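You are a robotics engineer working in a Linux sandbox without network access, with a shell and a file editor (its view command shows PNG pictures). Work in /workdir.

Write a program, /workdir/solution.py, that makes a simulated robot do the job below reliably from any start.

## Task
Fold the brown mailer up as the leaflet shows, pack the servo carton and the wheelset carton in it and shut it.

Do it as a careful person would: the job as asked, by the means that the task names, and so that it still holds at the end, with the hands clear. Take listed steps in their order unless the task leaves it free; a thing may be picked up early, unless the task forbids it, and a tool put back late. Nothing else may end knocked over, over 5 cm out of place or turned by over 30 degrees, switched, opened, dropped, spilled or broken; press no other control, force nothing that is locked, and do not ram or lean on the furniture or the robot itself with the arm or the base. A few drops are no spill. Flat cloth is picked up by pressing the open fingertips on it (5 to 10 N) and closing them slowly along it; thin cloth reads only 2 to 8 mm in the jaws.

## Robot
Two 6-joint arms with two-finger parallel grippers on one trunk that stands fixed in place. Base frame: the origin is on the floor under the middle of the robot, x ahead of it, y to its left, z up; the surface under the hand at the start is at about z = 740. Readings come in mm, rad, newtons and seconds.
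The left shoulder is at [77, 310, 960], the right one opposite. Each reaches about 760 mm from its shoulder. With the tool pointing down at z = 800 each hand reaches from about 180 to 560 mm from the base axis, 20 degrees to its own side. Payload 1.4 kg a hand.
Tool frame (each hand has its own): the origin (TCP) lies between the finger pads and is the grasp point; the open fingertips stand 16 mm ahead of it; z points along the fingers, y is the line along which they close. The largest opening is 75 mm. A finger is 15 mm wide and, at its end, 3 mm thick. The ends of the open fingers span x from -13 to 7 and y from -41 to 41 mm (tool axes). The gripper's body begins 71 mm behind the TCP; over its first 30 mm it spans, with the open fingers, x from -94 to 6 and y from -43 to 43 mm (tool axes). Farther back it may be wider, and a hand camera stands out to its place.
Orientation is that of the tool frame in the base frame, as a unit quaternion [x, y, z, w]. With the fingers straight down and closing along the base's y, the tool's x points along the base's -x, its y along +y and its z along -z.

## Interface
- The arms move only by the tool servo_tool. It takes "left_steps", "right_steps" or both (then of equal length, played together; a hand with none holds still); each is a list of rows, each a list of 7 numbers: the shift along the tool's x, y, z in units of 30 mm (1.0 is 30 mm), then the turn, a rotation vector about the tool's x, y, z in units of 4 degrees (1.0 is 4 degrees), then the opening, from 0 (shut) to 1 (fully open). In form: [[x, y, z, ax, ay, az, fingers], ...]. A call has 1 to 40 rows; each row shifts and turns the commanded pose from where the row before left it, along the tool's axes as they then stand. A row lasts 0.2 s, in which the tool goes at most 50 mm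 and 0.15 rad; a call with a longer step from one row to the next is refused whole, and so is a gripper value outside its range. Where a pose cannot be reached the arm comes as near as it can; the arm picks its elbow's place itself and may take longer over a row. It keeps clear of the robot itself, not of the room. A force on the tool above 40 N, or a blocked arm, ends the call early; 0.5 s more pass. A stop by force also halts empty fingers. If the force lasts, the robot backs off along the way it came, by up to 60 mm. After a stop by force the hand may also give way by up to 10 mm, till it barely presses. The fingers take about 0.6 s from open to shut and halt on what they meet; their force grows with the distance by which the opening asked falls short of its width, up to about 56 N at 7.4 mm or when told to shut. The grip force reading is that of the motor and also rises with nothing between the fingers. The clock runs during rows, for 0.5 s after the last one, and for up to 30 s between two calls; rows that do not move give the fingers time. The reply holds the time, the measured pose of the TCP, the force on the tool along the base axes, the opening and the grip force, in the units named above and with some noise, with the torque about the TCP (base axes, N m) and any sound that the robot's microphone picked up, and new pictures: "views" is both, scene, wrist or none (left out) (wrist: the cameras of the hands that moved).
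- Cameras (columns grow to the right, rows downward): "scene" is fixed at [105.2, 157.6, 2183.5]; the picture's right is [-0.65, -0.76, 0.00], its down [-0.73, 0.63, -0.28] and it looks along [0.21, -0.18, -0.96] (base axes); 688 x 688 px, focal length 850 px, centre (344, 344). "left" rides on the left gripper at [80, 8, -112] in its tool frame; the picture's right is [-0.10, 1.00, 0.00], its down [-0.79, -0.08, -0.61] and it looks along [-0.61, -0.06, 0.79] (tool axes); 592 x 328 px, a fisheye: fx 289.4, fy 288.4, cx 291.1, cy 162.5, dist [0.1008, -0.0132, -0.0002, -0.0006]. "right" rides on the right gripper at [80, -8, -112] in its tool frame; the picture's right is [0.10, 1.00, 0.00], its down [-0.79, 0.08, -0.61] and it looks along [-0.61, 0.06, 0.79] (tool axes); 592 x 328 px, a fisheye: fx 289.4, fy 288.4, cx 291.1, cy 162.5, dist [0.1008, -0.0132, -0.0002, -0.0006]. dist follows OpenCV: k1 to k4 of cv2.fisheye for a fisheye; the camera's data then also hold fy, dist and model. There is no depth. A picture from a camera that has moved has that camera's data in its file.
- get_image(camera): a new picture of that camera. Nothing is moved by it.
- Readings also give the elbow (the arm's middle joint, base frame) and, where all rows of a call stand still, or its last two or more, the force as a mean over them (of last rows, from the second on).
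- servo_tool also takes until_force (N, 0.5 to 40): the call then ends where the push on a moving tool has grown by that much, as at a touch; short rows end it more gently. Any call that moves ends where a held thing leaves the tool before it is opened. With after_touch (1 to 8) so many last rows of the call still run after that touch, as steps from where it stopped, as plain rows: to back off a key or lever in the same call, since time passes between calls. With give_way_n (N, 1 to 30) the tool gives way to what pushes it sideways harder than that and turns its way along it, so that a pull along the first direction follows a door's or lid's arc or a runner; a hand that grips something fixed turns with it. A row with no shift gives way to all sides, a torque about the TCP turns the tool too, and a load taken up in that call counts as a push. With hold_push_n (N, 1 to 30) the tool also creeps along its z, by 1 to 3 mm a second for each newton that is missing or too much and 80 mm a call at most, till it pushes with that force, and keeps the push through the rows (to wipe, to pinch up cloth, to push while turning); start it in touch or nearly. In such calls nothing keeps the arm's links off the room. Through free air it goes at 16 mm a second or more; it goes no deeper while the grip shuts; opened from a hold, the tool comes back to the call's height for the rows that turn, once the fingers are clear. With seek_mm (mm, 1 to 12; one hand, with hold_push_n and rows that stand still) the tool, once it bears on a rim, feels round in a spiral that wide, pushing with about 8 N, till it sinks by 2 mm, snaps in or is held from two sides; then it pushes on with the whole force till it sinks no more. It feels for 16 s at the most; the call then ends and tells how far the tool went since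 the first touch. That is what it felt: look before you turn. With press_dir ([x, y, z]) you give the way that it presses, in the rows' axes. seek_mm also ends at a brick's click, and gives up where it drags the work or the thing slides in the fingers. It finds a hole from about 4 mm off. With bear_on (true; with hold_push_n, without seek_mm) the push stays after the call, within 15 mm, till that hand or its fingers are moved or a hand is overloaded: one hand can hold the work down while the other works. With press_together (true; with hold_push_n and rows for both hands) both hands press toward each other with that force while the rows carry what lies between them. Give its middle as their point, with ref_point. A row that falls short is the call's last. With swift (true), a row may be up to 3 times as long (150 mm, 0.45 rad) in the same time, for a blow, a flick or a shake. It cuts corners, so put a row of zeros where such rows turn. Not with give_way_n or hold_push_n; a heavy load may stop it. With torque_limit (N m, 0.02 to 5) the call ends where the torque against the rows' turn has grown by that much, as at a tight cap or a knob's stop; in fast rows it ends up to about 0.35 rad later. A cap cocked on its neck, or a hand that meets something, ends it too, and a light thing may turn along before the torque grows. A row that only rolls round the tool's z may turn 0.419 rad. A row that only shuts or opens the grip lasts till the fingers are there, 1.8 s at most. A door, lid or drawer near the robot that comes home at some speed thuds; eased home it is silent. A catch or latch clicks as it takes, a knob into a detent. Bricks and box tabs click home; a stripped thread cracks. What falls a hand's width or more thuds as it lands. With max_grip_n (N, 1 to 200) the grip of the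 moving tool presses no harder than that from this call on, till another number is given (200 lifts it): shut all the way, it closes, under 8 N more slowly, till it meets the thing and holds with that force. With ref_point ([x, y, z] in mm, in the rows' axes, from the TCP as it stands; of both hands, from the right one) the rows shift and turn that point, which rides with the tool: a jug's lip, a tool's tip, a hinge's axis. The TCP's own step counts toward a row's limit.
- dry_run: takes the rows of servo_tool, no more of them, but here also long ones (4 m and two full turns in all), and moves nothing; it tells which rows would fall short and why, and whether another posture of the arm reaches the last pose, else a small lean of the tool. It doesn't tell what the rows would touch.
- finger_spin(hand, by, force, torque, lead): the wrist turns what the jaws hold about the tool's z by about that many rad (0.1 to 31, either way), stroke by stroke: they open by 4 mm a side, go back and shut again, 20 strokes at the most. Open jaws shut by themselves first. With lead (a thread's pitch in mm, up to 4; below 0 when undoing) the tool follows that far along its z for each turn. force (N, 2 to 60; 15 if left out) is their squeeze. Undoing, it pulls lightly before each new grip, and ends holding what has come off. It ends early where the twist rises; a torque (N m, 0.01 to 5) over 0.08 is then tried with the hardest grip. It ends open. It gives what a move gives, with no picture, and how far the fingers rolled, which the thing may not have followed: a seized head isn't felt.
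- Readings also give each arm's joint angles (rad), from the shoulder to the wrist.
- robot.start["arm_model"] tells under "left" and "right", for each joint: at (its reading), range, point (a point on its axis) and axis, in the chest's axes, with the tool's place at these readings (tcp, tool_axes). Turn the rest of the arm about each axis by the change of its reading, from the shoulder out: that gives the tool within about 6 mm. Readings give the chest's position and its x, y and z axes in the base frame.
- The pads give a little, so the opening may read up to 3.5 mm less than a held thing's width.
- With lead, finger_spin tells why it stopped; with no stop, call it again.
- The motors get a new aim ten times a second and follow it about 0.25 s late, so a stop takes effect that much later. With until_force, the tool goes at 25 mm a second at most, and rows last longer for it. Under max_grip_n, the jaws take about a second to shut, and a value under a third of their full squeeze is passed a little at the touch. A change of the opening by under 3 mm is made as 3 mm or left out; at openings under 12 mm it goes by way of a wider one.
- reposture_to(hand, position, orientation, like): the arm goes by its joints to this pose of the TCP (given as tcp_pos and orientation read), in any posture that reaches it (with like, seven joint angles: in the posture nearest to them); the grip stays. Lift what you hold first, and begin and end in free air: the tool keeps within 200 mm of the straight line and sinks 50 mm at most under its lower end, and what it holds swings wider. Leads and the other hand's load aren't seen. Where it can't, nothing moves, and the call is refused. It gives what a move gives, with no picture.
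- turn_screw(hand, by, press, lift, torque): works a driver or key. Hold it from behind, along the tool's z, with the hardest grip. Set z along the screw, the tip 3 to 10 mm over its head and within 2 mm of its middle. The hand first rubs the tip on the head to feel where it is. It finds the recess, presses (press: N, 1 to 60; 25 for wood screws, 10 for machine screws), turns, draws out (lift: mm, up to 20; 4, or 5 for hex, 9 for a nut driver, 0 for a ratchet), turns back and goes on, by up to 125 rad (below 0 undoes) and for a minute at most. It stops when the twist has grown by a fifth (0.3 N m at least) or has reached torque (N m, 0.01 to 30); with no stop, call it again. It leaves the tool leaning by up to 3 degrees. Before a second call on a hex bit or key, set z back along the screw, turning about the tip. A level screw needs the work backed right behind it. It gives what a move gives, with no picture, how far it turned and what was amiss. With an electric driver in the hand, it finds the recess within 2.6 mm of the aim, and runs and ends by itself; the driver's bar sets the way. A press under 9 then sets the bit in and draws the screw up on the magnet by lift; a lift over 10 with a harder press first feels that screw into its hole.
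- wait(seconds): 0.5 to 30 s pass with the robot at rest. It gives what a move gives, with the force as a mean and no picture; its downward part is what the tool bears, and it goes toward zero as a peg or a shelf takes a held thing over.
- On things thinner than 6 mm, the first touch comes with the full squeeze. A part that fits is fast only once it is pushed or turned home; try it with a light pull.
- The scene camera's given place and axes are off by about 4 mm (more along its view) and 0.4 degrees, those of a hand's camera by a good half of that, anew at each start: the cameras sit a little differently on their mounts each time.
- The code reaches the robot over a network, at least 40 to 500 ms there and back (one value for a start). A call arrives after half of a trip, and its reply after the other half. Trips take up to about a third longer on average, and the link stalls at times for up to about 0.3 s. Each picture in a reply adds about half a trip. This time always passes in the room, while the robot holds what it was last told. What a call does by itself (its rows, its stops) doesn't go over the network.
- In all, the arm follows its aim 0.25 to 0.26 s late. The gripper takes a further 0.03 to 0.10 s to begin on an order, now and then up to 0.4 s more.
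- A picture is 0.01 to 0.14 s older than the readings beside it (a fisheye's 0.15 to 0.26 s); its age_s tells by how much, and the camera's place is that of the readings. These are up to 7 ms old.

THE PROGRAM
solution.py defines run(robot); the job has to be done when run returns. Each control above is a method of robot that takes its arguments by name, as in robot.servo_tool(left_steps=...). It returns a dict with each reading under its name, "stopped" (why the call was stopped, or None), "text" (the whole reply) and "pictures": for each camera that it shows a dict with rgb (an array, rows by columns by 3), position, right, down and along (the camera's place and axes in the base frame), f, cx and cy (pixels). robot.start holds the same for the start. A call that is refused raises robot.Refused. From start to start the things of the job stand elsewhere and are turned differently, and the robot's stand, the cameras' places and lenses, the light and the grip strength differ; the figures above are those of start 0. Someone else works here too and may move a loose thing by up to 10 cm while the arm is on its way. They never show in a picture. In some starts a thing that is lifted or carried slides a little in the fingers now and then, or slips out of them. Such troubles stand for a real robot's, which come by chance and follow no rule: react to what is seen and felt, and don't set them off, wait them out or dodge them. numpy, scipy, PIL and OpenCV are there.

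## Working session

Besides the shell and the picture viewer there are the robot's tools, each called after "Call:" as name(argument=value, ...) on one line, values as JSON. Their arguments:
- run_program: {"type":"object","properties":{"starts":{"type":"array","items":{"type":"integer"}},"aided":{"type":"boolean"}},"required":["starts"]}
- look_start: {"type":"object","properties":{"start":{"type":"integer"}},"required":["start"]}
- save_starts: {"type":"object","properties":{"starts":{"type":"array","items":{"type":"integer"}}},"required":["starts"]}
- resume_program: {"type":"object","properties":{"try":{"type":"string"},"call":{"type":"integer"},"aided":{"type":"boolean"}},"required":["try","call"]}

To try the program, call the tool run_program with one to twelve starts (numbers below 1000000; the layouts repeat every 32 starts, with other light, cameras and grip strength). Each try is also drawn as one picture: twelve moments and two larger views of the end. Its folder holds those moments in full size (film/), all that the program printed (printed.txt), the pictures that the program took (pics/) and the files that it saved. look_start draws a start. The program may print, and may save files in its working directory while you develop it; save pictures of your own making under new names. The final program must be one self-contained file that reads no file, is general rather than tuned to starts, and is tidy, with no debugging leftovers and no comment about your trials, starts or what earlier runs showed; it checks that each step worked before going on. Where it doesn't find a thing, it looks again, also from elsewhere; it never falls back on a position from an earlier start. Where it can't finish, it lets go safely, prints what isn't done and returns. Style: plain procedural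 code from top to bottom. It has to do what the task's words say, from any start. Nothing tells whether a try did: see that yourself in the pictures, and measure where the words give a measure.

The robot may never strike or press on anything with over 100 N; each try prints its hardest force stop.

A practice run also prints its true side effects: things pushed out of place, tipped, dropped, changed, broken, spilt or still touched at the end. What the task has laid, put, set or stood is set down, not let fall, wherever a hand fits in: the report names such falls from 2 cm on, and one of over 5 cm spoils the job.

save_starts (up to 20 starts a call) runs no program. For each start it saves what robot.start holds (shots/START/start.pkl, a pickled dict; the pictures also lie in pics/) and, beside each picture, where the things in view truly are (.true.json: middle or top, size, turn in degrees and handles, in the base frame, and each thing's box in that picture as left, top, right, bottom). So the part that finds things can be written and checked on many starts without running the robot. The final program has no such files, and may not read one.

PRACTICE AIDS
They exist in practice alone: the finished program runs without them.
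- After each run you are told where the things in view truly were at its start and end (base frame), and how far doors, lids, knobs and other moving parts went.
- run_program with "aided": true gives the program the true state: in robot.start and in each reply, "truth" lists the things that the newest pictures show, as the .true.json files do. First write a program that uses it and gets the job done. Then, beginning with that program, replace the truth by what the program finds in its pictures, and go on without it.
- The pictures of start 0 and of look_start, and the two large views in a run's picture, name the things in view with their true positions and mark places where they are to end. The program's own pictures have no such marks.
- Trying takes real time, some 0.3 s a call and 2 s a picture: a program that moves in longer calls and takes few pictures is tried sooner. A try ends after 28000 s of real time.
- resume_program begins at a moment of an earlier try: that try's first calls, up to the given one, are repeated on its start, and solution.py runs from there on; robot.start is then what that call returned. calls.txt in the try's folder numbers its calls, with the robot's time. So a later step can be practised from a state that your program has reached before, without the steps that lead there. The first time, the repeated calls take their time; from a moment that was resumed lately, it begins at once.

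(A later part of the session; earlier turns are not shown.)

```bash
cd /workdir && ls && cat core.py
```

```text
__pycache__
an.py
cal0.pkl
cal0.py
cal1.py
core.py
core_v1.py
dev.py
exp.py
fing.py
fr.py
geo0.py
ik1.py
k2.py
kin.py
mock.py
off.py
pics
runs
sheet.py
shots
solution.py
start0
steps.py
stiff.py
tab.py
top.py
v
vis0.py
import cv2
import numpy as np
from scipy.ndimage import map_coordinates
from scipy.spatial.transform import Rotation

# ---------------------------------------------------------------- geometry

TABLE = 740.0
SIDE = {'left': 1, 'right': -1}
OTHER = {'left': 'right', 'right': 'left'}
DOWN = np.diag([-1.0, 1.0, -1.0])
EYE = np.eye(3)


def vec(*values):
    return np.array(values, float)


def turn(v):
    """Rotation matrix of a rotation vector."""
    return cv2.Rodrigues(np.asarray(v, float))[0]


def unturn(R):
    """Rotation vector of a rotation matrix."""
    return Rotation.from_matrix(R).as_rotvec()


def rx(degrees):
    return turn([np.radians(degrees), 0, 0])


def ry(degrees):
    return turn([0, np.radians(degrees), 0])


def rz(degrees):
    return turn([0, 0, np.radians(degrees)])


def wrap(degrees, period=360):
    return (degrees + period / 2) % period - period / 2


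# ---------------------------------------------------------------- arm model

JOINTS = [0, 1, 3, 4, 5, 6]
FRICTION = vec(5.5, 22, 14.5, 11, 11.5, 10) / 1000   # rad that a joint trails its aim
STIFFNESS = vec(80, 80, 80, 10, 10, 10)             # N m / rad
BACKLASH = vec(2.5, 1, 0, 1, 1, 1.5) / 1000
TIP = vec(0, 0, 16)
# joint zeros (6), shift and tilt of the arm's foot (5), shift and turn of its camera (6)
SPREAD = np.r_[.008, .02, .02, .04, .04, .05, 2, 2, 2, .003, .003, 2, 2, 2, .003, .003, .003]

ARM = {}
STATE = {}


def set_up(robot):
    """Takes over the arms' models and their present posture."""
    STATE.clear()
    STATE.update(robot=robot, reply=robot.start, views=[], scene_fix=np.zeros(6))
    for hand in SIDE:
        model = robot.start['arm_model'][hand]
        chest = vec(0, 0, round(robot.start['chest position'][2]))
        axes = np.array(model['axis'])[JOINTS]
        q = np.array(model['at'])[JOINTS]
        ARM[hand] = arm = dict(
            at=q, limits=np.array(model['range'])[JOINTS], points=np.array(model['point'])[JOINTS] + chest,
            axes=axes / np.linalg.norm(axes, axis=1)[:, None], tcp=model['tcp'] + chest,
            tool=Rotation.from_matrix(np.transpose(model['tool_axes'])).as_matrix(),
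            errors=np.zeros(len(SPREAD)), goal=q, aim=q, sense=np.zeros(6), trim=np.zeros(6), grip=1.0,
            push=np.zeros(3))
        p, R = nominal_pose(hand, q)
        place, axes = camera_of(robot.start['pictures'][hand])
        arm['camera'] = R.T @ (place - p), R.T @ axes


def nominal_pose(hand, q, jacobian=False):
    """Pose of the TCP as the robot reckons it from its joints."""
    arm = ARM[hand]
    R, p, axes, points = EYE, np.zeros(3), [], []
    for axis, point, angle in zip(arm['axes'], arm['points'], q - arm['at']):
        axes.append(R @ axis)
        points.append(R @ point + p)
        R = R @ turn(axis * angle)
        p = points[-1] - R @ point
    tcp = R @ arm['tcp'] + p
    if jacobian:
        return tcp, R @ arm['tool'], np.array(axes), np.array(points)
    return tcp, R @ arm['tool']


def true_pose(hand, q, errors=None):
    """Place of the fingertips' middle and the tool's axes, with the arm's measured errors."""
    e = ARM[hand]['errors'] if errors is None else errors
    p, R = nominal_pose(hand, q + e[:6])
    foot, tilt = ARM[hand]['points'][0], turn([e[9], e[10], 0])
    return foot + e[6:9] + tilt @ (p + R @ TIP - foot), tilt @ R


def true_camera(hand, q, errors=None):
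    e = ARM[hand]['errors'] if errors is None else errors
    p, R = true_pose(hand, q, e)
    place, axes = ARM[hand]['camera']
    return p + R @ (place - TIP + e[11:14]), R @ turn(e[14:17]) @ axes


def solve_joints(hand, p, R, q=None, rounds=60):
    """Joints that bring the fingertips to a pose, and how far they miss it; the place counts most."""
    arm = ARM[hand]
    if q is None:
        foot = arm['points'][0]
        q = vec(arm['axes'][0, 2] * np.arctan2(p[1] - foot[1], p[0] - foot[0]), .6, 1.5, .6, np.pi / 2, 0)
    low, high = arm['limits'][:, 0] + .04, arm['limits'][:, 1] - .04
    weight = vec(1, 1, 1, 60, 60, 60)
    for _ in range(rounds):
        now, axes_now = true_pose(hand, q)
        miss = np.r_[p - now, unturn(R @ axes_now.T)] * weight
        if np.linalg.norm(miss) < .03:
            break
        _, _, axes, points = nominal_pose(hand, q + arm['errors'][:6], True)
        J = np.vstack([np.cross(axes, now - points).T, axes.T]) * weight[:, None]
        step = np.linalg.solve(J.T @ J + 9 * np.eye(6), J.T @ miss)
        J = J * ~((q <= low) & (step < 0) | (q >= high) & (step > 0))
        step = np.linalg.solve(J.T @ J + 9 * np.eye(6), J.T @ miss)
        if np.abs(step).max() < 1e-4:
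            break
        q = np.clip(q + step * min(1, .4 / np.abs(step).max()), low, high)
    return q, np.linalg.norm(miss)


def joints(hand, reply=None):
    """The joints' readings, less the gears' play."""
    reply = reply or STATE['reply']
    return np.array(reply[hand + '_joint angles'])[JOINTS] - BACKLASH * ARM[hand]['sense']


def tip(hand):
    return true_pose(hand, joints(hand))[0]


def goal(hand):
    return true_pose(hand, ARM[hand]['goal'])


# ---------------------------------------------------------------- motion

def trace(hand, waypoints, speed=120):
    """Goals, one a row, along straight lines through (place, axes[, opening[, push]]) waypoints."""
    arm, path = ARM[hand], []
    q, grip0, push0 = arm['goal'], arm['grip'], arm['push']
    p0, R0 = goal(hand)
    for p1, R1, *more in waypoints:
        grip1 = more[0] if more else grip0
        push1 = np.array(more[1], float) if more[1:] else np.zeros(3)
        w = unturn(R1 @ R0.T)
        way = max(np.linalg.norm(p1 - p0), 5 * np.linalg.norm(push1 - push0), 15 * abs(grip1 - grip0))
        n = int(np.ceil(max(way * 5 / speed, np.linalg.norm(w) / min(.11, speed / 700), 1)))
        for k in np.arange(1, n + 1) / n:
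            q, miss = solve_joints(hand, p0 + (p1 - p0) * k, turn(w * k) @ R0, q)
            STATE['miss'] = max(STATE.get('miss', 0), miss)
            path.append((q, grip0 + (grip1 - grip0) * k, push0 + (push1 - push0) * k))
        p0, R0, grip0, push0 = p1, R1, grip1, push1
    return path


def swing(hand, p, R, grip=None):
    """Goals, one a row, straight through joint space to a pose."""
    q0, (q1, miss) = ARM[hand]['goal'], solve_joints(hand, p, R)
    STATE['miss'] = max(STATE.get('miss', 0), miss)
    n = int(np.abs((q1 - q0) / vec(.07, .07, .08, .11, .11, .13)).max()) + 1
    return [(q0 + (q1 - q0) * k / n, ARM[hand]['grip'] if grip is None else grip, np.zeros(3)) for k in range(1, n + 1)]


def stay(hand):
    return [(ARM[hand]['goal'], ARM[hand]['grip'], ARM[hand]['push'])]


def rows_for(hand, path):
    """Turns goals into rows, leading each joint by what its friction and the push make it trail."""
    arm, rows = ARM[hand], []
    for q, grip, push in path:
        arm['sense'] = np.clip(arm['sense'] + (q - arm['goal']) / .002, -1, 1)
        arm['trim'] = arm['trim'] * np.exp(-np.abs(q - arm['goal']) / .1)
        p, R, axes, points = nominal_pose(hand, q, True)
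        bend = np.cross(axes, p + R @ TIP - points) @ push / 1000 / STIFFNESS
        aim = q + arm['sense'] * (FRICTION * .9 + BACKLASH) + arm['trim'] + bend
        aim = np.clip(aim, arm['limits'][:, 0] + .005, arm['limits'][:, 1] - .005)
        for n in range(1, 30):
            poses = [nominal_pose(hand, arm['aim'] + (aim - arm['aim']) * k / n) for k in range(n + 1)]
            steps = [np.r_[a[1].T @ (b[0] - a[0]) / 30, np.degrees(unturn(a[1].T @ b[1])) / 4, np.clip(grip, 0, 1)]
                     for a, b in zip(poses, poses[1:])]
            if all(np.linalg.norm(s[:3]) < 1.62 and np.linalg.norm(s[3:6]) < 2.1 for s in steps):
                break
        rows.append([s.tolist() for s in steps])
        arm.update(goal=q, aim=aim, grip=grip, push=push)
    return rows


def play(paths, rest=1, views='none', **options):
    """Runs the hands' paths together."""
    count = max(len(path) for path in paths.values())
    groups = {hand: rows_for(hand, path + (count - len(path)) * path[-1:]) for hand, path in paths.items()}
    rows = {hand: [] for hand in paths}
    for k in range(count):
        longest = max(len(group[k]) for group in groups.values())
        for hand, group in groups.items():
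            rows[hand] += group[k] + [[0.0] * 6 + group[k][0][6:]] * (longest - len(group[k]))
    for hand in rows:
        rows[hand] += [[0.0] * 6 + rows[hand][-1][6:]] * rest
    total = len(rows[hand])
    for k in range(0, total, 40):
        steps = {hand + '_steps': r[k:k + 40] for hand, r in rows.items()}
        reply = STATE['reply'] = STATE['robot'].servo_tool(views=views if k + 40 >= total else 'none', **steps, **options)
        if reply['stopped']:
            for hand in paths:
                q = np.array(reply[hand + '_joint angles'])[JOINTS]
                ARM[hand].update(goal=q, aim=q, sense=np.zeros(6), trim=np.zeros(6), push=np.zeros(3))
            break
    return reply


def move(hand, *waypoints, speed=120, **options):
    return play({hand: trace(hand, waypoints, speed)}, **options)


def press(hand, newtons):
    """Bears straight down with a hand that has just touched."""
    ARM[hand].update(goal=joints(hand), sense=np.zeros(6), trim=np.zeros(6))
    return move(hand, (*goal(hand), ARM[hand]['grip'], (0, 0, -newtons)), rest=0)


def settle(*hands, within=1.0, tries=3):
    """Corrects what the joints still miss of their goals, in free air."""
    for _ in range(tries):
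        off = [hand for hand in hands if np.linalg.norm(tip(hand) - goal(hand)[0]) > within]
        if not off:
            return
        for hand in off:
            arm = ARM[hand]
            miss = arm['goal'] - joints(hand)
            moving = np.abs(miss) > vec(1.1, 1.1, 1.5, 2.5, 2.5, 6) / 1000
            onward = np.sign(miss) * arm['sense'] > .5
            arm['trim'] = np.clip(arm['trim'] + miss * moving * np.where(onward, 1, .7), -.03, .03)
            arm['sense'] = np.where(moving, np.sign(miss), arm['sense'])
        play({hand: stay(hand) for hand in off})


# ---------------------------------------------------------------- cameras

def camera_of(picture):
    axes = np.transpose([picture['right'], picture['down'], picture['along']])
    return np.array(picture['position'], float), Rotation.from_matrix(axes).as_matrix()


def project(picture, camera, points):
    X = (points - camera[0]) @ camera[1]
    if 'dist' not in picture:
        return vec(picture['cx'], picture['cy']) + picture['f'] * X[..., :2] / X[..., 2:]
    r = np.hypot(X[..., :1], X[..., 1:2]) + 1e-9
    t = np.minimum(np.arctan2(r, X[..., 2:]), 1.6)
    bent = t * np.polyval(np.r_[picture['dist'][::-1], 1], t * t)
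    return vec(picture['cx'], picture['cy']) + vec(picture['f'], picture['fy']) * X[..., :2] * bent / r


def colours(picture):
    """Redness, blueness and brightness, as logarithms."""
    f = picture['rgb'].astype('f4') + 3
    layers = np.log(f[..., 0] / f[..., 1]), np.log(f[..., 2] / f[..., 1]), np.log(f.mean(-1))
    return [cv2.GaussianBlur(layer, (0, 0), .7) for layer in layers]


def arc(x, y, radius, start, end, count):
    return [(x + radius * np.cos(a), y + radius * np.sin(a)) for a in np.radians(np.linspace(start, end, count))]


def mirrored(half):
    """Outline (along, across) from its right half, given as (across, along)."""
    return np.array([(u, -v) for v, u in half] + [(u, v) for v, u in half[::-1]], float)


# The mailer's frame: x from the middle of its base to the lid, y to the left.
OUTLINE = mirrored(arc(0, -119.2, 11, 90, 0, 5) + [
    (85, -119.2), (85, -117.5), (110, -116), (135.4, -101), (135.4, -60), (132, -56), (153.5, -55.6),
    (153.5, -51.6), (160, -51.6), (223.8, -48.7), (223.8, -38), (226, -36), (226, -21), (223.8, -19),
    (223.8, 19), (226, 21), (226, 36), (223.8, 38), (223.8, 48.7), (160, 51.6), (153.5, 51.6), (153.5, 55.6),
    (132, 56), (135.4, 60), (135.4, 101), (110, 116), (85, 117.5), (78, 121), (91, 124), (105.7, 133),
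    (121, 148.5), (133.6, 166.5), (133.6, 198.3), (77.5, 218.3), (77.5, 224), (72.8, 224)] + arc(52.8, 263.4, 20, 0, 90, 5))


def edge_samples(polygon, step=4.0, gap=2.5):
    """Points along a polygon's sides and the outward normals there."""
    points, normals = [], []
    for a, b in zip(polygon, np.roll(polygon, -1, 0)):
        length = np.linalg.norm(b - a)
        if length >= 7:
            t = (b - a) / length
            for s in np.linspace(gap, length - gap, max(int(length / step), 1)):
                points.append([*(a + t * s), 2.5])
                normals.append([t[1], -t[0], 0])
    return np.array(points), np.array(normals)


RIM, RIM_NORMAL = edge_samples(OUTLINE)


def find_edges(layers, uv, normal, reach):
    """Along each normal, the offset in pixels at which card gives way to table, and whether it does."""
    s = np.arange(-reach - 4, reach + 4.01, .5)
    at = uv[:, None] + normal[:, None] * s[None, :, None]
    red, light = (map_coordinates(layers[k], [at[..., 1], at[..., 0]], order=1, cval=np.nan) for k in (0, 2))
    drop = cv2.filter2D(np.nan_to_num(red), -1, np.r_[np.ones(6), 0, -np.ones(6)][None])
    best = drop[:, 8:-8].argmax(1) + 8
    window = np.arange(len(uv))[:, None], best[:, None] + np.arange(-7, 8)
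    red_near, light_near = red[window], light[window]
    inner, outer = red_near[:, :3].mean(1), red_near[:, -3:].mean(1)
    share = np.clip((red_near[:, 2:-2] - outer[:, None]) / (inner - outer + 1e-6)[:, None], -.2, 1.2)
    found = (np.isfinite(red).all(1) & (inner - outer > .15)
             & (np.abs(light_near[:, :3].mean(1) - light_near[:, -3:].mean(1)) < .6))
    return np.where(found, s[best] + (share.sum(1) - 5.5) / 2, 0), found


def shifted(camera, change):
    """A camera pose after a shift and a turn about the frame's origin."""
    R = turn(change[3:])
    return R @ camera[0] + change[:3], R @ camera[1]


def fit_camera(picture, camera, reaches, planar=False):
    """The camera's pose in the flat blank's frame, its information matrix and the count of fitting points."""
    layers = colours(picture)
    stiff = np.diag([1e-3] * 3 + [50] * 3) + planar * np.diag([0, 0, 1e6, 1e12, 1e12, 0])
    for reach in reaches:
        uv = project(picture, camera, RIM)
        along = project(picture, camera, RIM + np.cross([0, 0, 1], RIM_NORMAL)) - uv
        normal = along[:, ::-1] * [1, -1] / (np.linalg.norm(along, axis=1)[:, None] + 1e-9)
        normal *= np.sign(((project(picture, camera, RIM + RIM_NORMAL) - uv) * normal).sum(1))[:, None]
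        offset, found = find_edges(layers, uv, normal, reach)
        J = np.stack([((project(picture, shifted(camera, d), RIM) - uv) * normal).sum(1) / d.sum()
                      for d in np.diag([.1] * 3 + [1e-3] * 3)], 1)
        change = np.zeros(6)
        for scale in reach / vec(1, 2, 3, 4, 5, 5):
            weight = found / (1 + ((offset - J @ change) / scale) ** 2) ** 2
            information = J.T @ (J * weight[:, None])
            change = np.linalg.solve(information + stiff, J.T @ (weight * offset))
        camera = shifted(camera, change)
    return camera, information, int((found & (np.abs(offset - J @ change) < 1.5)).sum())


def frame(pose):
    """Origin and axes of a thing that lies on the table at (x, y, degrees)."""
    return vec(pose[0], pose[1], TABLE), rz(pose[2])


def seen_from(pose, camera):
    origin, axes = frame(pose)
    return axes.T @ (camera[0] - origin), axes.T @ camera[1]


def scene_camera(picture, fix=None):
    fix = STATE['scene_fix'] if fix is None else fix
    place, axes = camera_of(picture)
    return place + fix[:3], turn(fix[3:]) @ axes


def add_view(name, picture, pose, placing):
    """Keeps a picture of the flat blank for the calibration, if the outline fits in it."""
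    q = None if name == 'scene' else joints(name)
    camera = scene_camera(picture) if q is None else true_camera(name, q)
    reaches = (12, 8, 4, 3, 3) if q is None else (40, 30, 25, 15, 8, 4, 3, 3)
    camera, information, count = fit_camera(picture, seen_from(pose, camera), reaches)
    if count > 110:
        spread = np.linalg.inv(information + 1e-6 * np.eye(6)) + np.diag([.5] * 3 + [.002] * 3) ** 2
        STATE['views'].append(dict(name=name, q=q, picture=picture if q is None else None, camera=camera, placing=placing,
                                   root=np.linalg.cholesky(np.linalg.inv(spread)).T))
    return count


def calibrate(poses):
    """Fits the arms' errors, the scene camera's and the blank's poses to all views; gives the poses."""
    n = len(SPREAD)
    spread = np.r_[SPREAD, SPREAD, 4, 4, 8, .007, .007, .007, np.tile([100, 100, 30], len(poses))]
    centre = np.r_[np.zeros(2 * n + 6), np.ravel(poses)]
    x = np.r_[ARM['left']['errors'], ARM['right']['errors'], STATE['scene_fix'], np.ravel(poses)]
    own = {'left': np.arange(n), 'right': n + np.arange(n), 'scene': 2 * n + np.arange(6)}

    def misfit(view, values):
        errors, pose = values[:-3], values[-3:]
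        camera = scene_camera(view['picture'], errors) if view['q'] is None else true_camera(view['name'], view['q'], errors)
        place, axes = seen_from(pose, camera)
        R = axes @ view['camera'][1].T
        return view['root'] @ np.r_[place - R @ view['camera'][0], unturn(R)]

    for step in range(6):
        H, g = np.eye(len(x)), (centre - x) / spread
        for view in STATE['views']:
            used = np.r_[own[view['name']], 2 * n + 6 + 3 * view['placing'] + np.arange(3)]
            r = misfit(view, x[used])
            J = np.stack([(misfit(view, x[used] + d) - r) * 1e3 for d in np.diag(spread[used] / 1e3)], 1)
            view['misfit'] = np.linalg.norm(r)
            weight = 1 / (1 + (view['misfit'] / 5) ** 2) if step > 1 else 1
            H[np.ix_(used, used)] += weight * J.T @ J
            g[used] -= weight * J.T @ r
        x = x + spread * np.linalg.solve(H, g)
    ARM['left']['errors'], ARM['right']['errors'], STATE['scene_fix'] = x[:n], x[n:2 * n], x[2 * n:2 * n + 6]
    return list(x[2 * n + 6:].reshape(-1, 3))
```

```bash
cd /workdir && cat steps.py && echo ------- && cat solution.py && echo ------- && cat dev.py && echo ------ && cat mock.py && echo ----- && cat off.py
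```

```text
from core import *
from dev import say

CARD = 3.0


def at(hand, ahead, out, up):
    """A place in the mailer's frame; out runs to the hand's own side."""
    origin, axes = frame(STATE['pose'])
    return origin + axes @ vec(ahead, SIDE[hand] * out, up)


def attitude(hand, tilt, lean, twist):
    """Tool axes: leant to the camera's side, tilted outward, and twisted so that the camera swings outward."""
    s = SIDE[hand]
    return rz(STATE['pose'][2] - s * twist) @ rx(-s * tilt) @ ry(-lean) @ DOWN


def way(hand, place, angles, grip=0.0, finger=0, push=(0, 0, 0)):
    """A waypoint for the outer (1) or inner (-1) fingertip, or for their middle (0)."""
    R = attitude(hand, *angles)
    p = at(hand, *place) - R[:, 1] * SIDE[hand] * finger * 37.5 * grip
    return p, R, grip, at(hand, *push) - at(hand, 0, 0, 0)


def where(hand, finger=0):
    """A fingertip's place as (ahead, out, up)."""
    origin, axes = frame(STATE['pose'])
    p, R = true_pose(hand, joints(hand))
    p = p + R[:, 1] * SIDE[hand] * finger * STATE['reply'][hand + '_width'] / 2
    return axes.T @ (p - origin) * vec(1, SIDE[hand], 1)


def park(*hands):
    play({hand: swing(hand, vec(280, 430 * SIDE[hand], 930), DOWN, 1) for hand in hands})


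def unload(hand):
    """Takes the weight off a fingertip that has just touched down."""
    arm, q = ARM[hand], joints(hand)
    p, R = true_pose(hand, q)
    rise = solve_joints(hand, p + [0, 0, 1], R, q)[0] - q
    arm.update(goal=q, sense=.7 * np.clip(rise / .001, -1, 1), trim=np.zeros(6), push=np.zeros(3))
    play({hand: stay(hand)}, rest=0)


def note(tag, hand=None, finger=0):
    rb = STATE['robot']
    miss = STATE.pop('miss', 0)
    more = ()
    if hand:
        F = frame(STATE['pose'])[1].T @ STATE['reply'][hand + '_contact_force'] * vec(1, SIDE[hand], 1)
        more = hand[0], where(hand, finger), 'F', F
    if STATE['reply'].get('pictures') and hasattr(rb, 'fresh'):
        more += (rb.pose(), rb.angles())
    say(rb.n, round(STATE['reply']['t']), tag, *more, *(('MISS', miss) if miss > .5 else ()))


def look(tag=''):
    rb = STATE['robot']
    STATE['reply'] = {**STATE['reply'], 'pictures': rb.get_image(camera='scene')['pictures']}
    STATE['pose'] = rb.pose()
    note(tag)
    return STATE['reply']['pictures']['scene']


def survey():
    """Pictures of the flat blank from several postures of each arm give the arms' true geometry."""
    pose = STATE['pose']
    add_view('scene', STATE['reply']['pictures']['scene'], pose, 0)
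    for hand, s in SIDE.items():
        for yaw, head, tilt, d in ((-40, 0, 0, 260), (-130, -40, 25, 230), (-20, -130, 35, 220), (60, -40, 30, 230), (-70, 30, 35, 240)):
            R = rz(head * s) @ ry(-tilt) @ rz((yaw - head) * s) @ DOWN
            p = vec(min(pose[0] + 20, 430), pose[1] + 20 * s, TABLE + d - 130) + R @ vec(-30, 0, 0)
            play({hand: swing(hand, p, R)}, rest=2, views='wrist')
            note(add_view(hand, STATE['reply']['pictures'][hand], pose, 0))
        park(hand)
    STATE['pose'] = calibrate([pose])[0]
    say('cal', STATE['pose'], [round(float(v['misfit']), 1) for v in STATE['views']])


def drag(target):
    """Slides the flat blank toward a pose under a fingertip of each hand."""
    start = STATE['pose']
    angle = np.clip(wrap(target[2] - start[2]), -50, 50)
    plans = {}
    for hand, s in SIDE.items():
        R = rz(-50 * s) @ ry(-30) @ DOWN
        plans[hand] = R, [vec(*(start + (target - start) * k)[:2], TABLE + 1) + rz(angle * (k - .5)) @ vec(-10, 85 * s, 0)
                          for k in np.linspace(0, 1, 6)]
    if min(tip(hand)[2] for hand in SIDE) > TABLE + 100:
        play({hand: swing(hand, way[0] + [0, 0, 60], R, 0) for hand, (R, way) in plans.items()})
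    play({hand: trace(hand, [(way[0] + [0, 0, 20], R)]) for hand, (R, way) in plans.items()}, rest=0)
    play({hand: trace(hand, [(way[0], R, 0, (0, 0, -5))], 60) for hand, (R, way) in plans.items()})
    for hand in SIDE: note('down', hand)
    paths = {}
    speed = max(np.linalg.norm(np.diff(way, axis=0), axis=1).sum() for _, way in plans.values()) / 5
    for hand, (R, way) in plans.items():
        paths[hand] = []
        for a, b in zip(way, way[1:]):
            n = int(speed / 12) + 1
            pull = 2 * (b - a) / (np.linalg.norm(b - a) + 1) + [0, 0, -5]
            paths[hand] += [(solve_joints(hand, a + (b - a) * k / n, R, ARM[hand]['goal'])[0], 0, pull) for k in range(1, n + 1)]
    play(paths)
    for hand in SIDE: note('there', hand)
    play({hand: trace(hand, [(way[-1], R), (way[-1] + [0, 0, 40], R)]) for hand, (R, way) in plans.items()})


def hold(hand, ahead, out, angles, newtons=14, high=60):
    """Pins the base to the table with the shut fingertips."""
    move(hand, way(hand, (ahead, out, 18), angles))
    move(hand, way(hand, (ahead, out, CARD), angles), speed=50, rest=0)
    note('touch', hand)
    move(hand, way(hand, (ahead, out, CARD), angles, push=(0, 0, -newtons)), speed=80)
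    note('hold', hand)


def peel(hand, edge, inward, length, angles, finger, top, stiffness, preload=5):
    """Lifts a flap off the table by the friction of one pad on its free edge."""
    edge, inward, up = vec(*edge, 0), vec(*inward, 0), vec(0, 0, 1)
    move(hand, way(hand, edge - 9 * inward + 12 * up, angles, 1, finger))
    move(hand, way(hand, edge - 9 * inward - 7 * up, angles, 1, finger), speed=30)
    note('land', hand, finger)
    unload(hand)
    edge[2] = where(hand, finger)[2]
    move(hand, way(hand, edge + 3 * inward, angles, 1, finger, preload * inward - up), speed=40)
    note('edge', hand, finger)
    points = []
    for a in np.radians(np.linspace(0, top, int(top / 4) + 1)[1:]):
        radial, across = up * np.sin(a) - inward * np.cos(a), up * np.cos(a) + inward * np.sin(a)
        push = across * (.5 + stiffness * a) - preload * radial
        points.append(way(hand, edge + length * inward + (length - 3) * radial, angles, 1, finger, push))
    move(hand, *points, speed=25, views='both')
    note('peeled', hand, finger)
    return edge + length * inward + length * radial, radial
-------
import sys; sys.path.insert(0,'/workdir')
from steps import *
from dev import Rec
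def begin(robot,X=385):
    set_up(robot); park('left','right'); look('start'); survey()
    target=vec(X,0,0)
    for k in range(7):
        off=target-STATE['pose']; off[2]=wrap(off[2])
        if np.abs(off[:2]).max()<10 and abs(off[2])<4: break
        drag(target); look('dragged')
    play({h:trace(h,[(goal(h)[0]+[0,60*SIDE[h],70],goal(h)[1])]) for h in SIDE})
def back_wall(h):
    g=OTHER[h]; H=(55,5,-35)
    play({g:swing(g,*way(g,(-42,60,70),H)[:3]),h:swing(h,*way(h,(180,150,70),(10,30,0),1,1)[:3])})
    hold(g,-42,60,H); look('held')
    end,radial=peel(h,(182,133.6),(0,-1),56.6,(10,30,0),1,30,1)
    move(h,way(h,end+15*radial,(10,30,0),1,1),views='both'); note('let go',h,1)
    move(h,way(h,(180,165,30),(45,10,-10),1,1),way(h,(180,150,10),(62,0,-15),1,1))
    move(h,way(h,(180,148,-5),(62,0,-15),1,1),speed=30); note('land',h,1); unload(h); z=where(h,1)[2]
    move(h,way(h,(180,115,z),(62,0,-15),1,1,(0,-2,0)),speed=40,views='both'); note('under',h,1)
    move(h,way(h,(178,105,25),(68,0,-15),1,1),way(h,(170,70,45),(75,0,-8),1,1),speed=50,views='both'); note('lifted',h,1)
def run(robot):
    robot=Rec(robot) if hasattr(robot,'dry_run') else robot
    begin(robot)
    back_wall('right')
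-------
import pickle, os, json, time, copy, cv2, numpy as np
np.set_printoptions(precision=1,suppress=True,linewidth=220)
_f=None
def say(*a):
    global _f
    if _f is None: _f=open('notes.txt','w')
    print(*[round(float(x),1) if isinstance(x,(float,np.floating)) else x for x in a],file=_f,flush=True)
def pack(r):
    r=dict(r)
    if r.get('pictures'): r['pictures']={k:{**p,'rgb':cv2.imencode('.png',p['rgb'])[1]} for k,p in r['pictures'].items()}
    return r
def unpack(r):
    r=dict(r)
    if r.get('pictures'): r['pictures']={k:{**p,'rgb':cv2.imdecode(p['rgb'],1)} for k,p in r['pictures'].items()}
    return r
def load(run):
    L=[]
    with open(f'/workdir/runs/{run}/log.pkl','rb') as f:
        while True:
            try: L.append(pickle.load(f))
            except EOFError: return L
class Rec:
    """Logs every reply; on a resumed try, serves the first replies from the earlier try's log."""
    def __init__(s,robot,run=None,call=0):
        s.r=robot; s.Refused=getattr(robot,'Refused',Exception); s.n=0; s.truth={}
        s.cache=load(run)[:call+1] if run and (robot is None or robot.start['t']>0) else []
        s.f=open('log.pkl','wb')
        s.start=unpack(s.cache[0][2]) if s.cache else robot.start
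        s.note('start',{},s.start)
    def note(s,name,kw,r):
        pickle.dump((name,kw,pack(r)),s.f); s.f.flush()
        s.last=r
        if r.get('pictures'): s.fresh=set()
        for x in r.get('truth') or []:
            s.truth[x['name'].replace('brown mailer ','')]=x
            if r.get('pictures'): s.fresh.add(x['name'].replace('brown mailer ',''))
    def __getattr__(s,name):
        def call(**kw):
            s.n+=1
            if s.n<len(s.cache):
                if s.cache[s.n][0]!=name: say('!! cache mismatch',s.n,name)
                elif any(np.shape(kw[k])!=np.shape(s.cache[s.n][1].get(k)) or np.abs(np.array(kw[k])-s.cache[s.n][1][k]).max()>.02 for k in kw if 'steps' in k): say('!! cache differs',s.n)
                r=unpack(s.cache[s.n][2])
            else: r=getattr(s.r,name)(**kw)
            s.note(name,kw,r)
            if r.get('stopped'): say('!! stopped',s.n,r['stopped'])
            known=[l for l in r.get('text','').split('\n') if l and not l.startswith(('t:','left_','right_','chest','left joints','right joints','truth'))]
            if known and known!=['taken']: say('   >>',s.n,known)
            return r
        return call
    def angles(s):
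        ab=lambda n:''.join(w[0] for w in n.split()).upper() if ' ' in n else n
        return ' '.join(f"{ab(n)}={x['now']:.1f}" for n,x in sorted(s.truth.items()) if 'now' in x and n in s.fresh and abs(x['now'])>.25)
    def pose(s):
        m=s.truth['brown mailer']; return np.array([*m['centre'][:2],(m['yaw']+270)%360-180])
------
import pickle,numpy as np,core,dev
from core import *
class Mock:
    """Kinematic stand-in: the joints are where the goals are."""
    class Refused(Exception): pass
    def __init__(s,start=10,pose=(385,0,0)):
        s.start=pickle.load(open(f'/workdir/shots/{start}/start.pkl','rb')); s.n=0; s.p=np.array(pose,float); s.t=0; s.truth={}
    def reply(s):
        r=dict(s.start); s.n+=1; r['stopped']=None; r['t']=s.t
        for h in SIDE:
            q=np.zeros(7); q[JOINTS]=ARM[h]['goal']; r[h+'_joint angles']=q; r[h+'_width']=75*ARM[h]['grip']
        return r
    def servo_tool(s,**k): s.t+=.2*max(len(v) for n,v in k.items() if 'steps' in n)+.8; return s.reply()
    def wait(s,**k): s.t+=k['seconds']; return s.reply()
    def get_image(s,**k): return {'pictures':s.reply()['pictures']}
    def angles(s): return ''
    def pose(s): return s.p
-----
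import os,sys,mock,solution,dev
os.makedirs('/tmp/off',exist_ok=True); os.chdir('/tmp/off')
import steps
m=mock.Mock(10,(float(sys.argv[1]) if len(sys.argv)>1 else 385,0,0))
steps.survey=solution.survey=lambda:None
solution.run(m)
print(''.join(l for l in open('notes.txt') if 'MISS' in l or len(sys.argv)>2)); print('t',m.t)
```

View /workdir/start0/pics/000_scene.png

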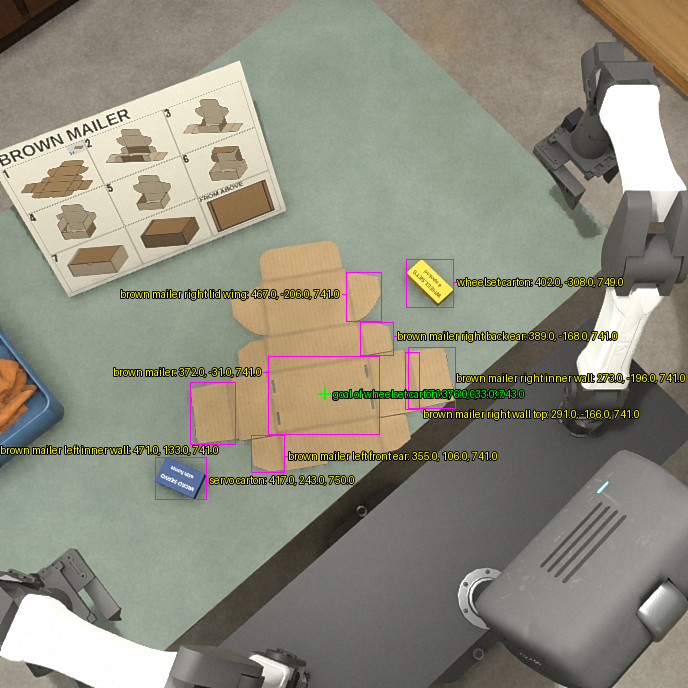

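```bash
cd /workdir && ls runs && cat sheet.py && cat an.py && grep -v "stops so far" runs/014_start15/notes.txt | cut -c1-220; cat shots/10/pics/000_scene.true.json 2>/dev/null | head -c 5000
```

```text
003_start0
004_start0
004_start1
004_start10
004_start6
005_start10
006_start10
007_start10
008_start10
009_start10
010_start10
011_start10
012_start10
013_start10
013_start15
013_start6
014_start10
014_start15
import sys,dev,cv2,numpy as np,core
# usage: sheet.py run first last [cams] [cols]
run=sys.argv[1];a=int(sys.argv[2]);b=int(sys.argv[3]);cams=sys.argv[4] if len(sys.argv)>4 else 'slr';cols=int(sys.argv[5]) if len(sys.argv)>5 else 4
pick=[int(x) for x in sys.argv[6].split(',')] if len(sys.argv)>6 else None
L=dev.load(run);T=[]
W=1600//cols;H=W*3//4 if 's' in cams else W*328//592
for n,(name,kw,r) in enumerate(L):
    if not a<=n<=b or (pick and n not in pick): continue
    for k,p in dev.unpack(r).get('pictures',{}).items():
        if k[0] not in cams: continue
        im=p['rgb'][...,::-1].copy()
        if k=='scene':
            c=core.project(p,core.camera_of(p),np.array([400,0,780.]));c2=core.project(p,core.camera_of(p),np.array([500,0,780.]))
            s=W/np.linalg.norm(c2-c)/5.6; ang=np.degrees(np.arctan2(*(c2-c)[::-1]))+90
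            M=cv2.getRotationMatrix2D(tuple(c),ang,s);M[:,2]+=np.array([W/2,H*.58])-c
            im=cv2.warpAffine(im,M,(W,H),flags=cv2.INTER_CUBIC)
        else:
            im=cv2.resize(im,(W,W*328//592),interpolation=cv2.INTER_AREA if W<592 else cv2.INTER_CUBIC); im=np.vstack([im,np.zeros((H-len(im),W,3),'u1')])
        im=np.uint8(255*(im/255.)**.8)
        cv2.putText(im,f'{n}{k[0]}',(3,18),0,.6,(0,0,255),2);T.append(im)
T+=[T[0]*0]*(-len(T)%cols)
cv2.imwrite('v/a.png',np.vstack([np.hstack(T[i:i+cols]) for i in range(0,len(T),cols)]))
import sys,dev,core,numpy as np
from core import *
run=sys.argv[1]; L=dev.load(run)
for n in map(int,sys.argv[2:]):
    name,kw,r=L[n]
    print(n,name,r['t'],{k:np.array(v) for k,v in r.items() if k.endswith(('tcp_pos','contact_force'))})
    for k,v in kw.items():
        if 'steps' in k: print(k); print(np.round(np.array(v)*[30,30,30,4,4,4,75],1))
2 4 start [466. -48. -12.] 
3 9 202 [466. -48. -12.]  MISS 22.9
4 14 155 [466. -48. -12.] 
5 19 142 [466. -48. -12.]  MISS 22.8
6 25 166 [466. -48. -12.] 
7 31 189 [466. -48. -12.]  MISS 10.8
9 40 200 [466. -48. -12.]  MISS 1.6
10 45 135 [466. -48. -12.] 
11 51 173 [466. -48. -12.]  MISS 6.2
12 56 189 [466. -48. -12.] 
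13 62 168 [466. -48. -12.] 
cal [464.1 -48.7 -12.1] [0.7, 7.2, 1.6, 4.0, 1.9, 3.1, 5.4, 2.1, 5.6, 2.4, 2.5]
17 73 down l [-31.1  83.5   1.3] F [-1.1 -0.1 12.8]
17 73 down r [-12.1  91.7   2.2] F [-0.9  2.  13.6]
18 76 there l [-120.7  108.9    2.1] F [ 6.8 -0.8  2.7]
18 76 there r [-66.4  55.2   4. ] F [ 4.5 -0.6  3.7]
20 78 dragged [420.  -6.  -4.] 
22 80 down l [-24.1  89.3   2.2] F [-2.6  0.9 13.9]
22 80 down r [-15.4  91.5   3.2] F [-1.6  1.6 14.9]
23 82 there l [-48.1  89.7   3.1] F [6.2 0.  3.5]
23 82 there r [-28.3  86.5   3.9] F [ 5.7 -0.2  4.9]
25 84 dragged [407.  -1.  -2.] 
27 86 down l [-22.   90.    2.1] F [-4.2  2.  15.9]
27 86 down r [-15.9  90.6   3.1] F [-2.7  2.  16.9]
28 88 there l [-29.2  89.2   3. ] F [ 5.4 -0.4  3.4]
28 88 there r [-19.7  89.6   3.7] F [ 5.7 -0.3  4.1]
30 89 dragged [404.  -1.  -1.] 
32 92 down l [-21.8  90.    2.4] F [-2.5  1.5 16.5]
32 92 down r [-19.6  91.7   3.2] F [-3.4  3.2 16.3]
33 94 there l [-23.7  88.8   3.2] F [ 6.7 -0.3  3.8]
33 94 there r [-21.1  91.6   3.9] F [5.1 0.4 5.4]
35 95 dragged [404.   0.  -1.] 
37 98 down l [-21.7  91.1   1.8] F [-2.2  0.9 15. ]
37 98 down r [-18.4  92.5   2.9] F [-3.5  2.2 16.7]
38 100 there l [-23.1  89.6   3. ] F [4.9 0.6 4.2]
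38 100 there r [-20.5  91.4   3.6] F [5.3 0.2 5.2]
40 101 dragged [404.   0.  -1.] 
!! stopped 42 stopped in row 4 (left hand): the force on the tool passed its limit at 40 N (the readings are from after the stop); the commanded pose is now the measured one
42 103 down l [-19.9  92.2   3.6] F [-0.8 -0.2  2. ]
42 103 down r [-17.6  92.2   4.2] F [-1.1  0.   2.8]
43 105 there l [-22.6  90.3   3.4] F [6.8 0.  3.9]
43 105 there r [-20.6  91.2   3.6] F [4.5 1.  4.4]
45 107 dragged [404.   0.  -1.] 
47 109 down l [-21.9  90.8   2.3] F [-2.6  1.  14.6]
47 109 down r [-18.4  92.5   2.9] F [-3.6  2.3 16.6]
48 111 there l [-23.9  89.8   3.4] F [6.2 0.6 3.6]
48 111 there r [-20.5  91.3   3.6] F [5.3 0.4 5.1]
50 112 dragged [404.   0.  -1.] 
54 120 touch l [-42.2  59.9   3.6] F [-1.6 -0.7  4.5]
55 122 hold l [-45.2  60.4  -0.7] F [-1.   2.2 17.5]
56 122 held [404.   0.  -1.] 
58 125 land r [181.4 142.7   2. ] F [-0.2  0.   6.5]
60 127 edge r [181.4 114.7   3.9] F [-5.6  4.5  3.3]
61 130 peeled r [173.1  93.4  18.5] F [-1.3  0.6 -3.2] [410.   4.   3.] 
62 131 let go r [182.8 138.   33.3] F [ 8.6 -2.5 -2. ] [410.   4.   3.] 
64 135 land r [181.9 150.4   0.6] F [-7.7  1.1  3.2]
66 138 under r [178.  112.1   2.3] F [ 8.1  2.3 -2.4] [411.   4.   4.] 
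67 140 lifted r [169.7  70.4  46.9] F [-8.8  0.8  2.4] [411.   4.   4.] 
{"time_s": 0.0, "things": [{"name": "brown mailer", "centre": [396.0, -86.0, 741.0], "size": [176.0, 108.0, 3.0], "yaw": -64.0, "tilt": 0, "foot_top_z": [740.0, 743.0], "box": [245, 376, 400, 485]}, {"name": "servo carton", "centre": [446.0, 223.0, 750.0], "size": [72.0, 44.0, 20.0], "yaw": -5.0, "tilt": 0, "foot_top_z": [740.0, 760.0], "box": [158, 226, 221, 273]}, {"name": "brown mailer inside", "top": [399.0, -84.0, 743.0], "size": [132.0, 81.0], "yaw": -64.0}, {"name": "wheelset carton", "centre": [441.0, -359.0, 749.0], "size": [80.0, 38.0, 19.0], "yaw": 142.0, "tilt": 0, "foot_top_z": [740.0, 759.0], "box": [474, 540, 545, 582]}, {"name": "brown mailer left wall top", "centre": [327.0, 55.0, 741.0], "moves": "turns", "axis": [0.9, 0.44, 0.0], "pivot": [328.0, 52.0, 741.0], "now": 0.0, "shut_open": [90.0, 0.0], "box": [194, 373, 223, 436]}, {"name": "brown mailer left inner wall", "centre": [311.0, 87.0, 741.0], "handles": [[301.0, 109.0, 741.0]], "moves": "turns", "axis": [0.9, 0.44, 0.0], "pivot": [325.0, 58.0, 741.0], "now": 0.0, "shut_open": [90.0, 0.0], "box": [150, 368, 214, 434]}, {"name": "brown mailer left front ear", "centre": [271.0, -25.0, 741.0], "handles": [[267.0, -7.0, 741.0]], "moves": "turns", "axis": [0.9, 0.44, 0.0], "pivot": [280.0, -48.0, 741.0], "now": -0.0, "shut_open": [90.0, 0.0], "box": [198, 446, 246, 501]}, {"name": "brown mailer left outer wall", "centre": [342.0, 23.0, 741.0], "moves": "turns", "axis": [0.9, 0.44, 0.0], "pivot": [357.0, -6.0, 741.0], "now": -0.0, "shut_open": [90.0, 0.0], "box": [197, 363, 273, 454]}, {"name": "brown mailer right front ear", "centre": [367.0, -221.0, 741.0], "handles": [[378.0, -235.0, 741.0]], "moves": "turns", "axis": [-0.9, -0.44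, 0.0], "pivot": [354.0, -200.0, 741.0], "now": -0.0, "shut_open": [90.0, 0.0]}, {"name": "brown mailer left back ear", "centre": [424.0, 49.0, 741.0], "handles": [[413.0, 64.0, 741.0]], "moves": "turns", "axis": [0.9, 0.44, 0.0], "pivot": [437.0, 29.0, 741.0], "now": 0.0, "shut_open": [90.0, 0.0], "box": [242, 330, 291, 375]}, {"name": "brown mailer front wall", "centre": [318.0, -124.0, 741.0], "moves": "turns", "axis": [-0.44, 0.9, 0.0], "pivot": [347.0, -110.0, 741.0], "now": 0.0, "shut_open": [90.0, 0.0], "box": [229, 454, 344, 541]}, {"name": "brown mailer right outer wall", "centre": [449.0, -195.0, 741.0], "moves": "turns", "axis": [-0.9, -0.44, 0.0], "pivot": [434.0, -165.0, 741.0], "now": -0.0, "shut_open": [90.0, 0.0], "box": [394, 417, 432, 451]}, {"name": "brown mailer right wall top", "centre": [464.0, -227.0, 741.0], "moves": "turns", "axis": [-0.9, -0.44, 0.0], "pivot": [463.0, -224.0, 741.0], "now": 0.0, "shut_open": [90.0, 0.0]}, {"name": "brown mailer right inner wall", "centre": [480.0, -258.0, 741.0], "handles": [[491.0, -280.0, 741.0]], "moves": "turns", "axis": [-0.9, -0.44, 0.0], "pivot": [466.0, -230.0, 741.0], "now": 0.0, "shut_open": [90.0, 0.0], "box": [481, 462, 500, 520]}, {"name": "brown mailer back wall", "centre": [473.0, -48.0, 741.0], "moves": "turns", "axis": [0.44, -0.9, 0.0], "pivot": [444.0, -62.0, 741.0], "now": -0.0, "shut_open": [90.0, 0.0], "box": [275, 333, 413, 416]}, {"name": "brown mailer left lid wing", "centre": [505.0, 80.0, 741.0], "handles": [[504.0, 106.0, 741.0]], "moves": "turns", "axis": [0.9, 0.44, 0.0], "pivot": [514.0, 58.0, 741.0], "now": 0.0, "shut_open": [90.0, 0.0], "box": [270, 271, 320, 333]}]}
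```

```bash
cd /workdir && python3 sheet.py 014_start15 56 67 sr 3 && python3 an.py 014_start15 58 59 60
```

```text
58 servo_tool 124.9 {'left_tcp_pos': array([353.9,  66.4, 751.7]), 'left_contact_force': array([-0.3,  1. , 16.7]), 'right_tcp_pos': array([ 577.7, -107.1,  763.2]), 'right_contact_force': array([-0.2,  0. ,  6.5])}
right_steps
[[ 2.4 -0.7  4.   0.   0.  -0.  75. ]
 [ 2.4 -0.7  4.1  0.   0.  -0.  75. ]
 [ 2.4 -0.7  4.1  0.   0.  -0.  75. ]
 [ 2.4 -0.7  4.1  0.   0.  -0.  75. ]
 [ 0.   0.   0.   0.   0.   0.  75. ]]
59 servo_tool 125.6 {'left_tcp_pos': array([353.9,  66.4, 751.7]), 'left_contact_force': array([-1.5,  1.5, 15.7]), 'right_tcp_pos': array([ 578.6, -108.6,  764.3]), 'right_contact_force': array([ 3.7,  1.5, -0.9])}
right_steps
[[-22.5   5.  -22.8  -0.7  -1.6  -0.5  75. ]]
60 servo_tool 127.2 {'left_tcp_pos': array([355.1,  66.9, 751.8]), 'left_contact_force': array([ 0.1,  1.7, 15.7]), 'right_tcp_pos': array([576.2, -79.1, 767.2]), 'right_contact_force': array([-5.7, -4.4,  3.3])}
right_steps
[[14.1 10.7 11.6 -0.9  1.6  0.2 75. ]
 [ 0.8 10.8  0.4 -1.4 -0.  -0.  75. ]
 [ 1.2 11.5  0.4 -1.6  0.1 -0.  75. ]
 [ 1.3 11.5  0.5 -1.6  0.1 -0.  75. ]
 [ 0.   0.   0.   0.   0.   0.  75. ]]
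```

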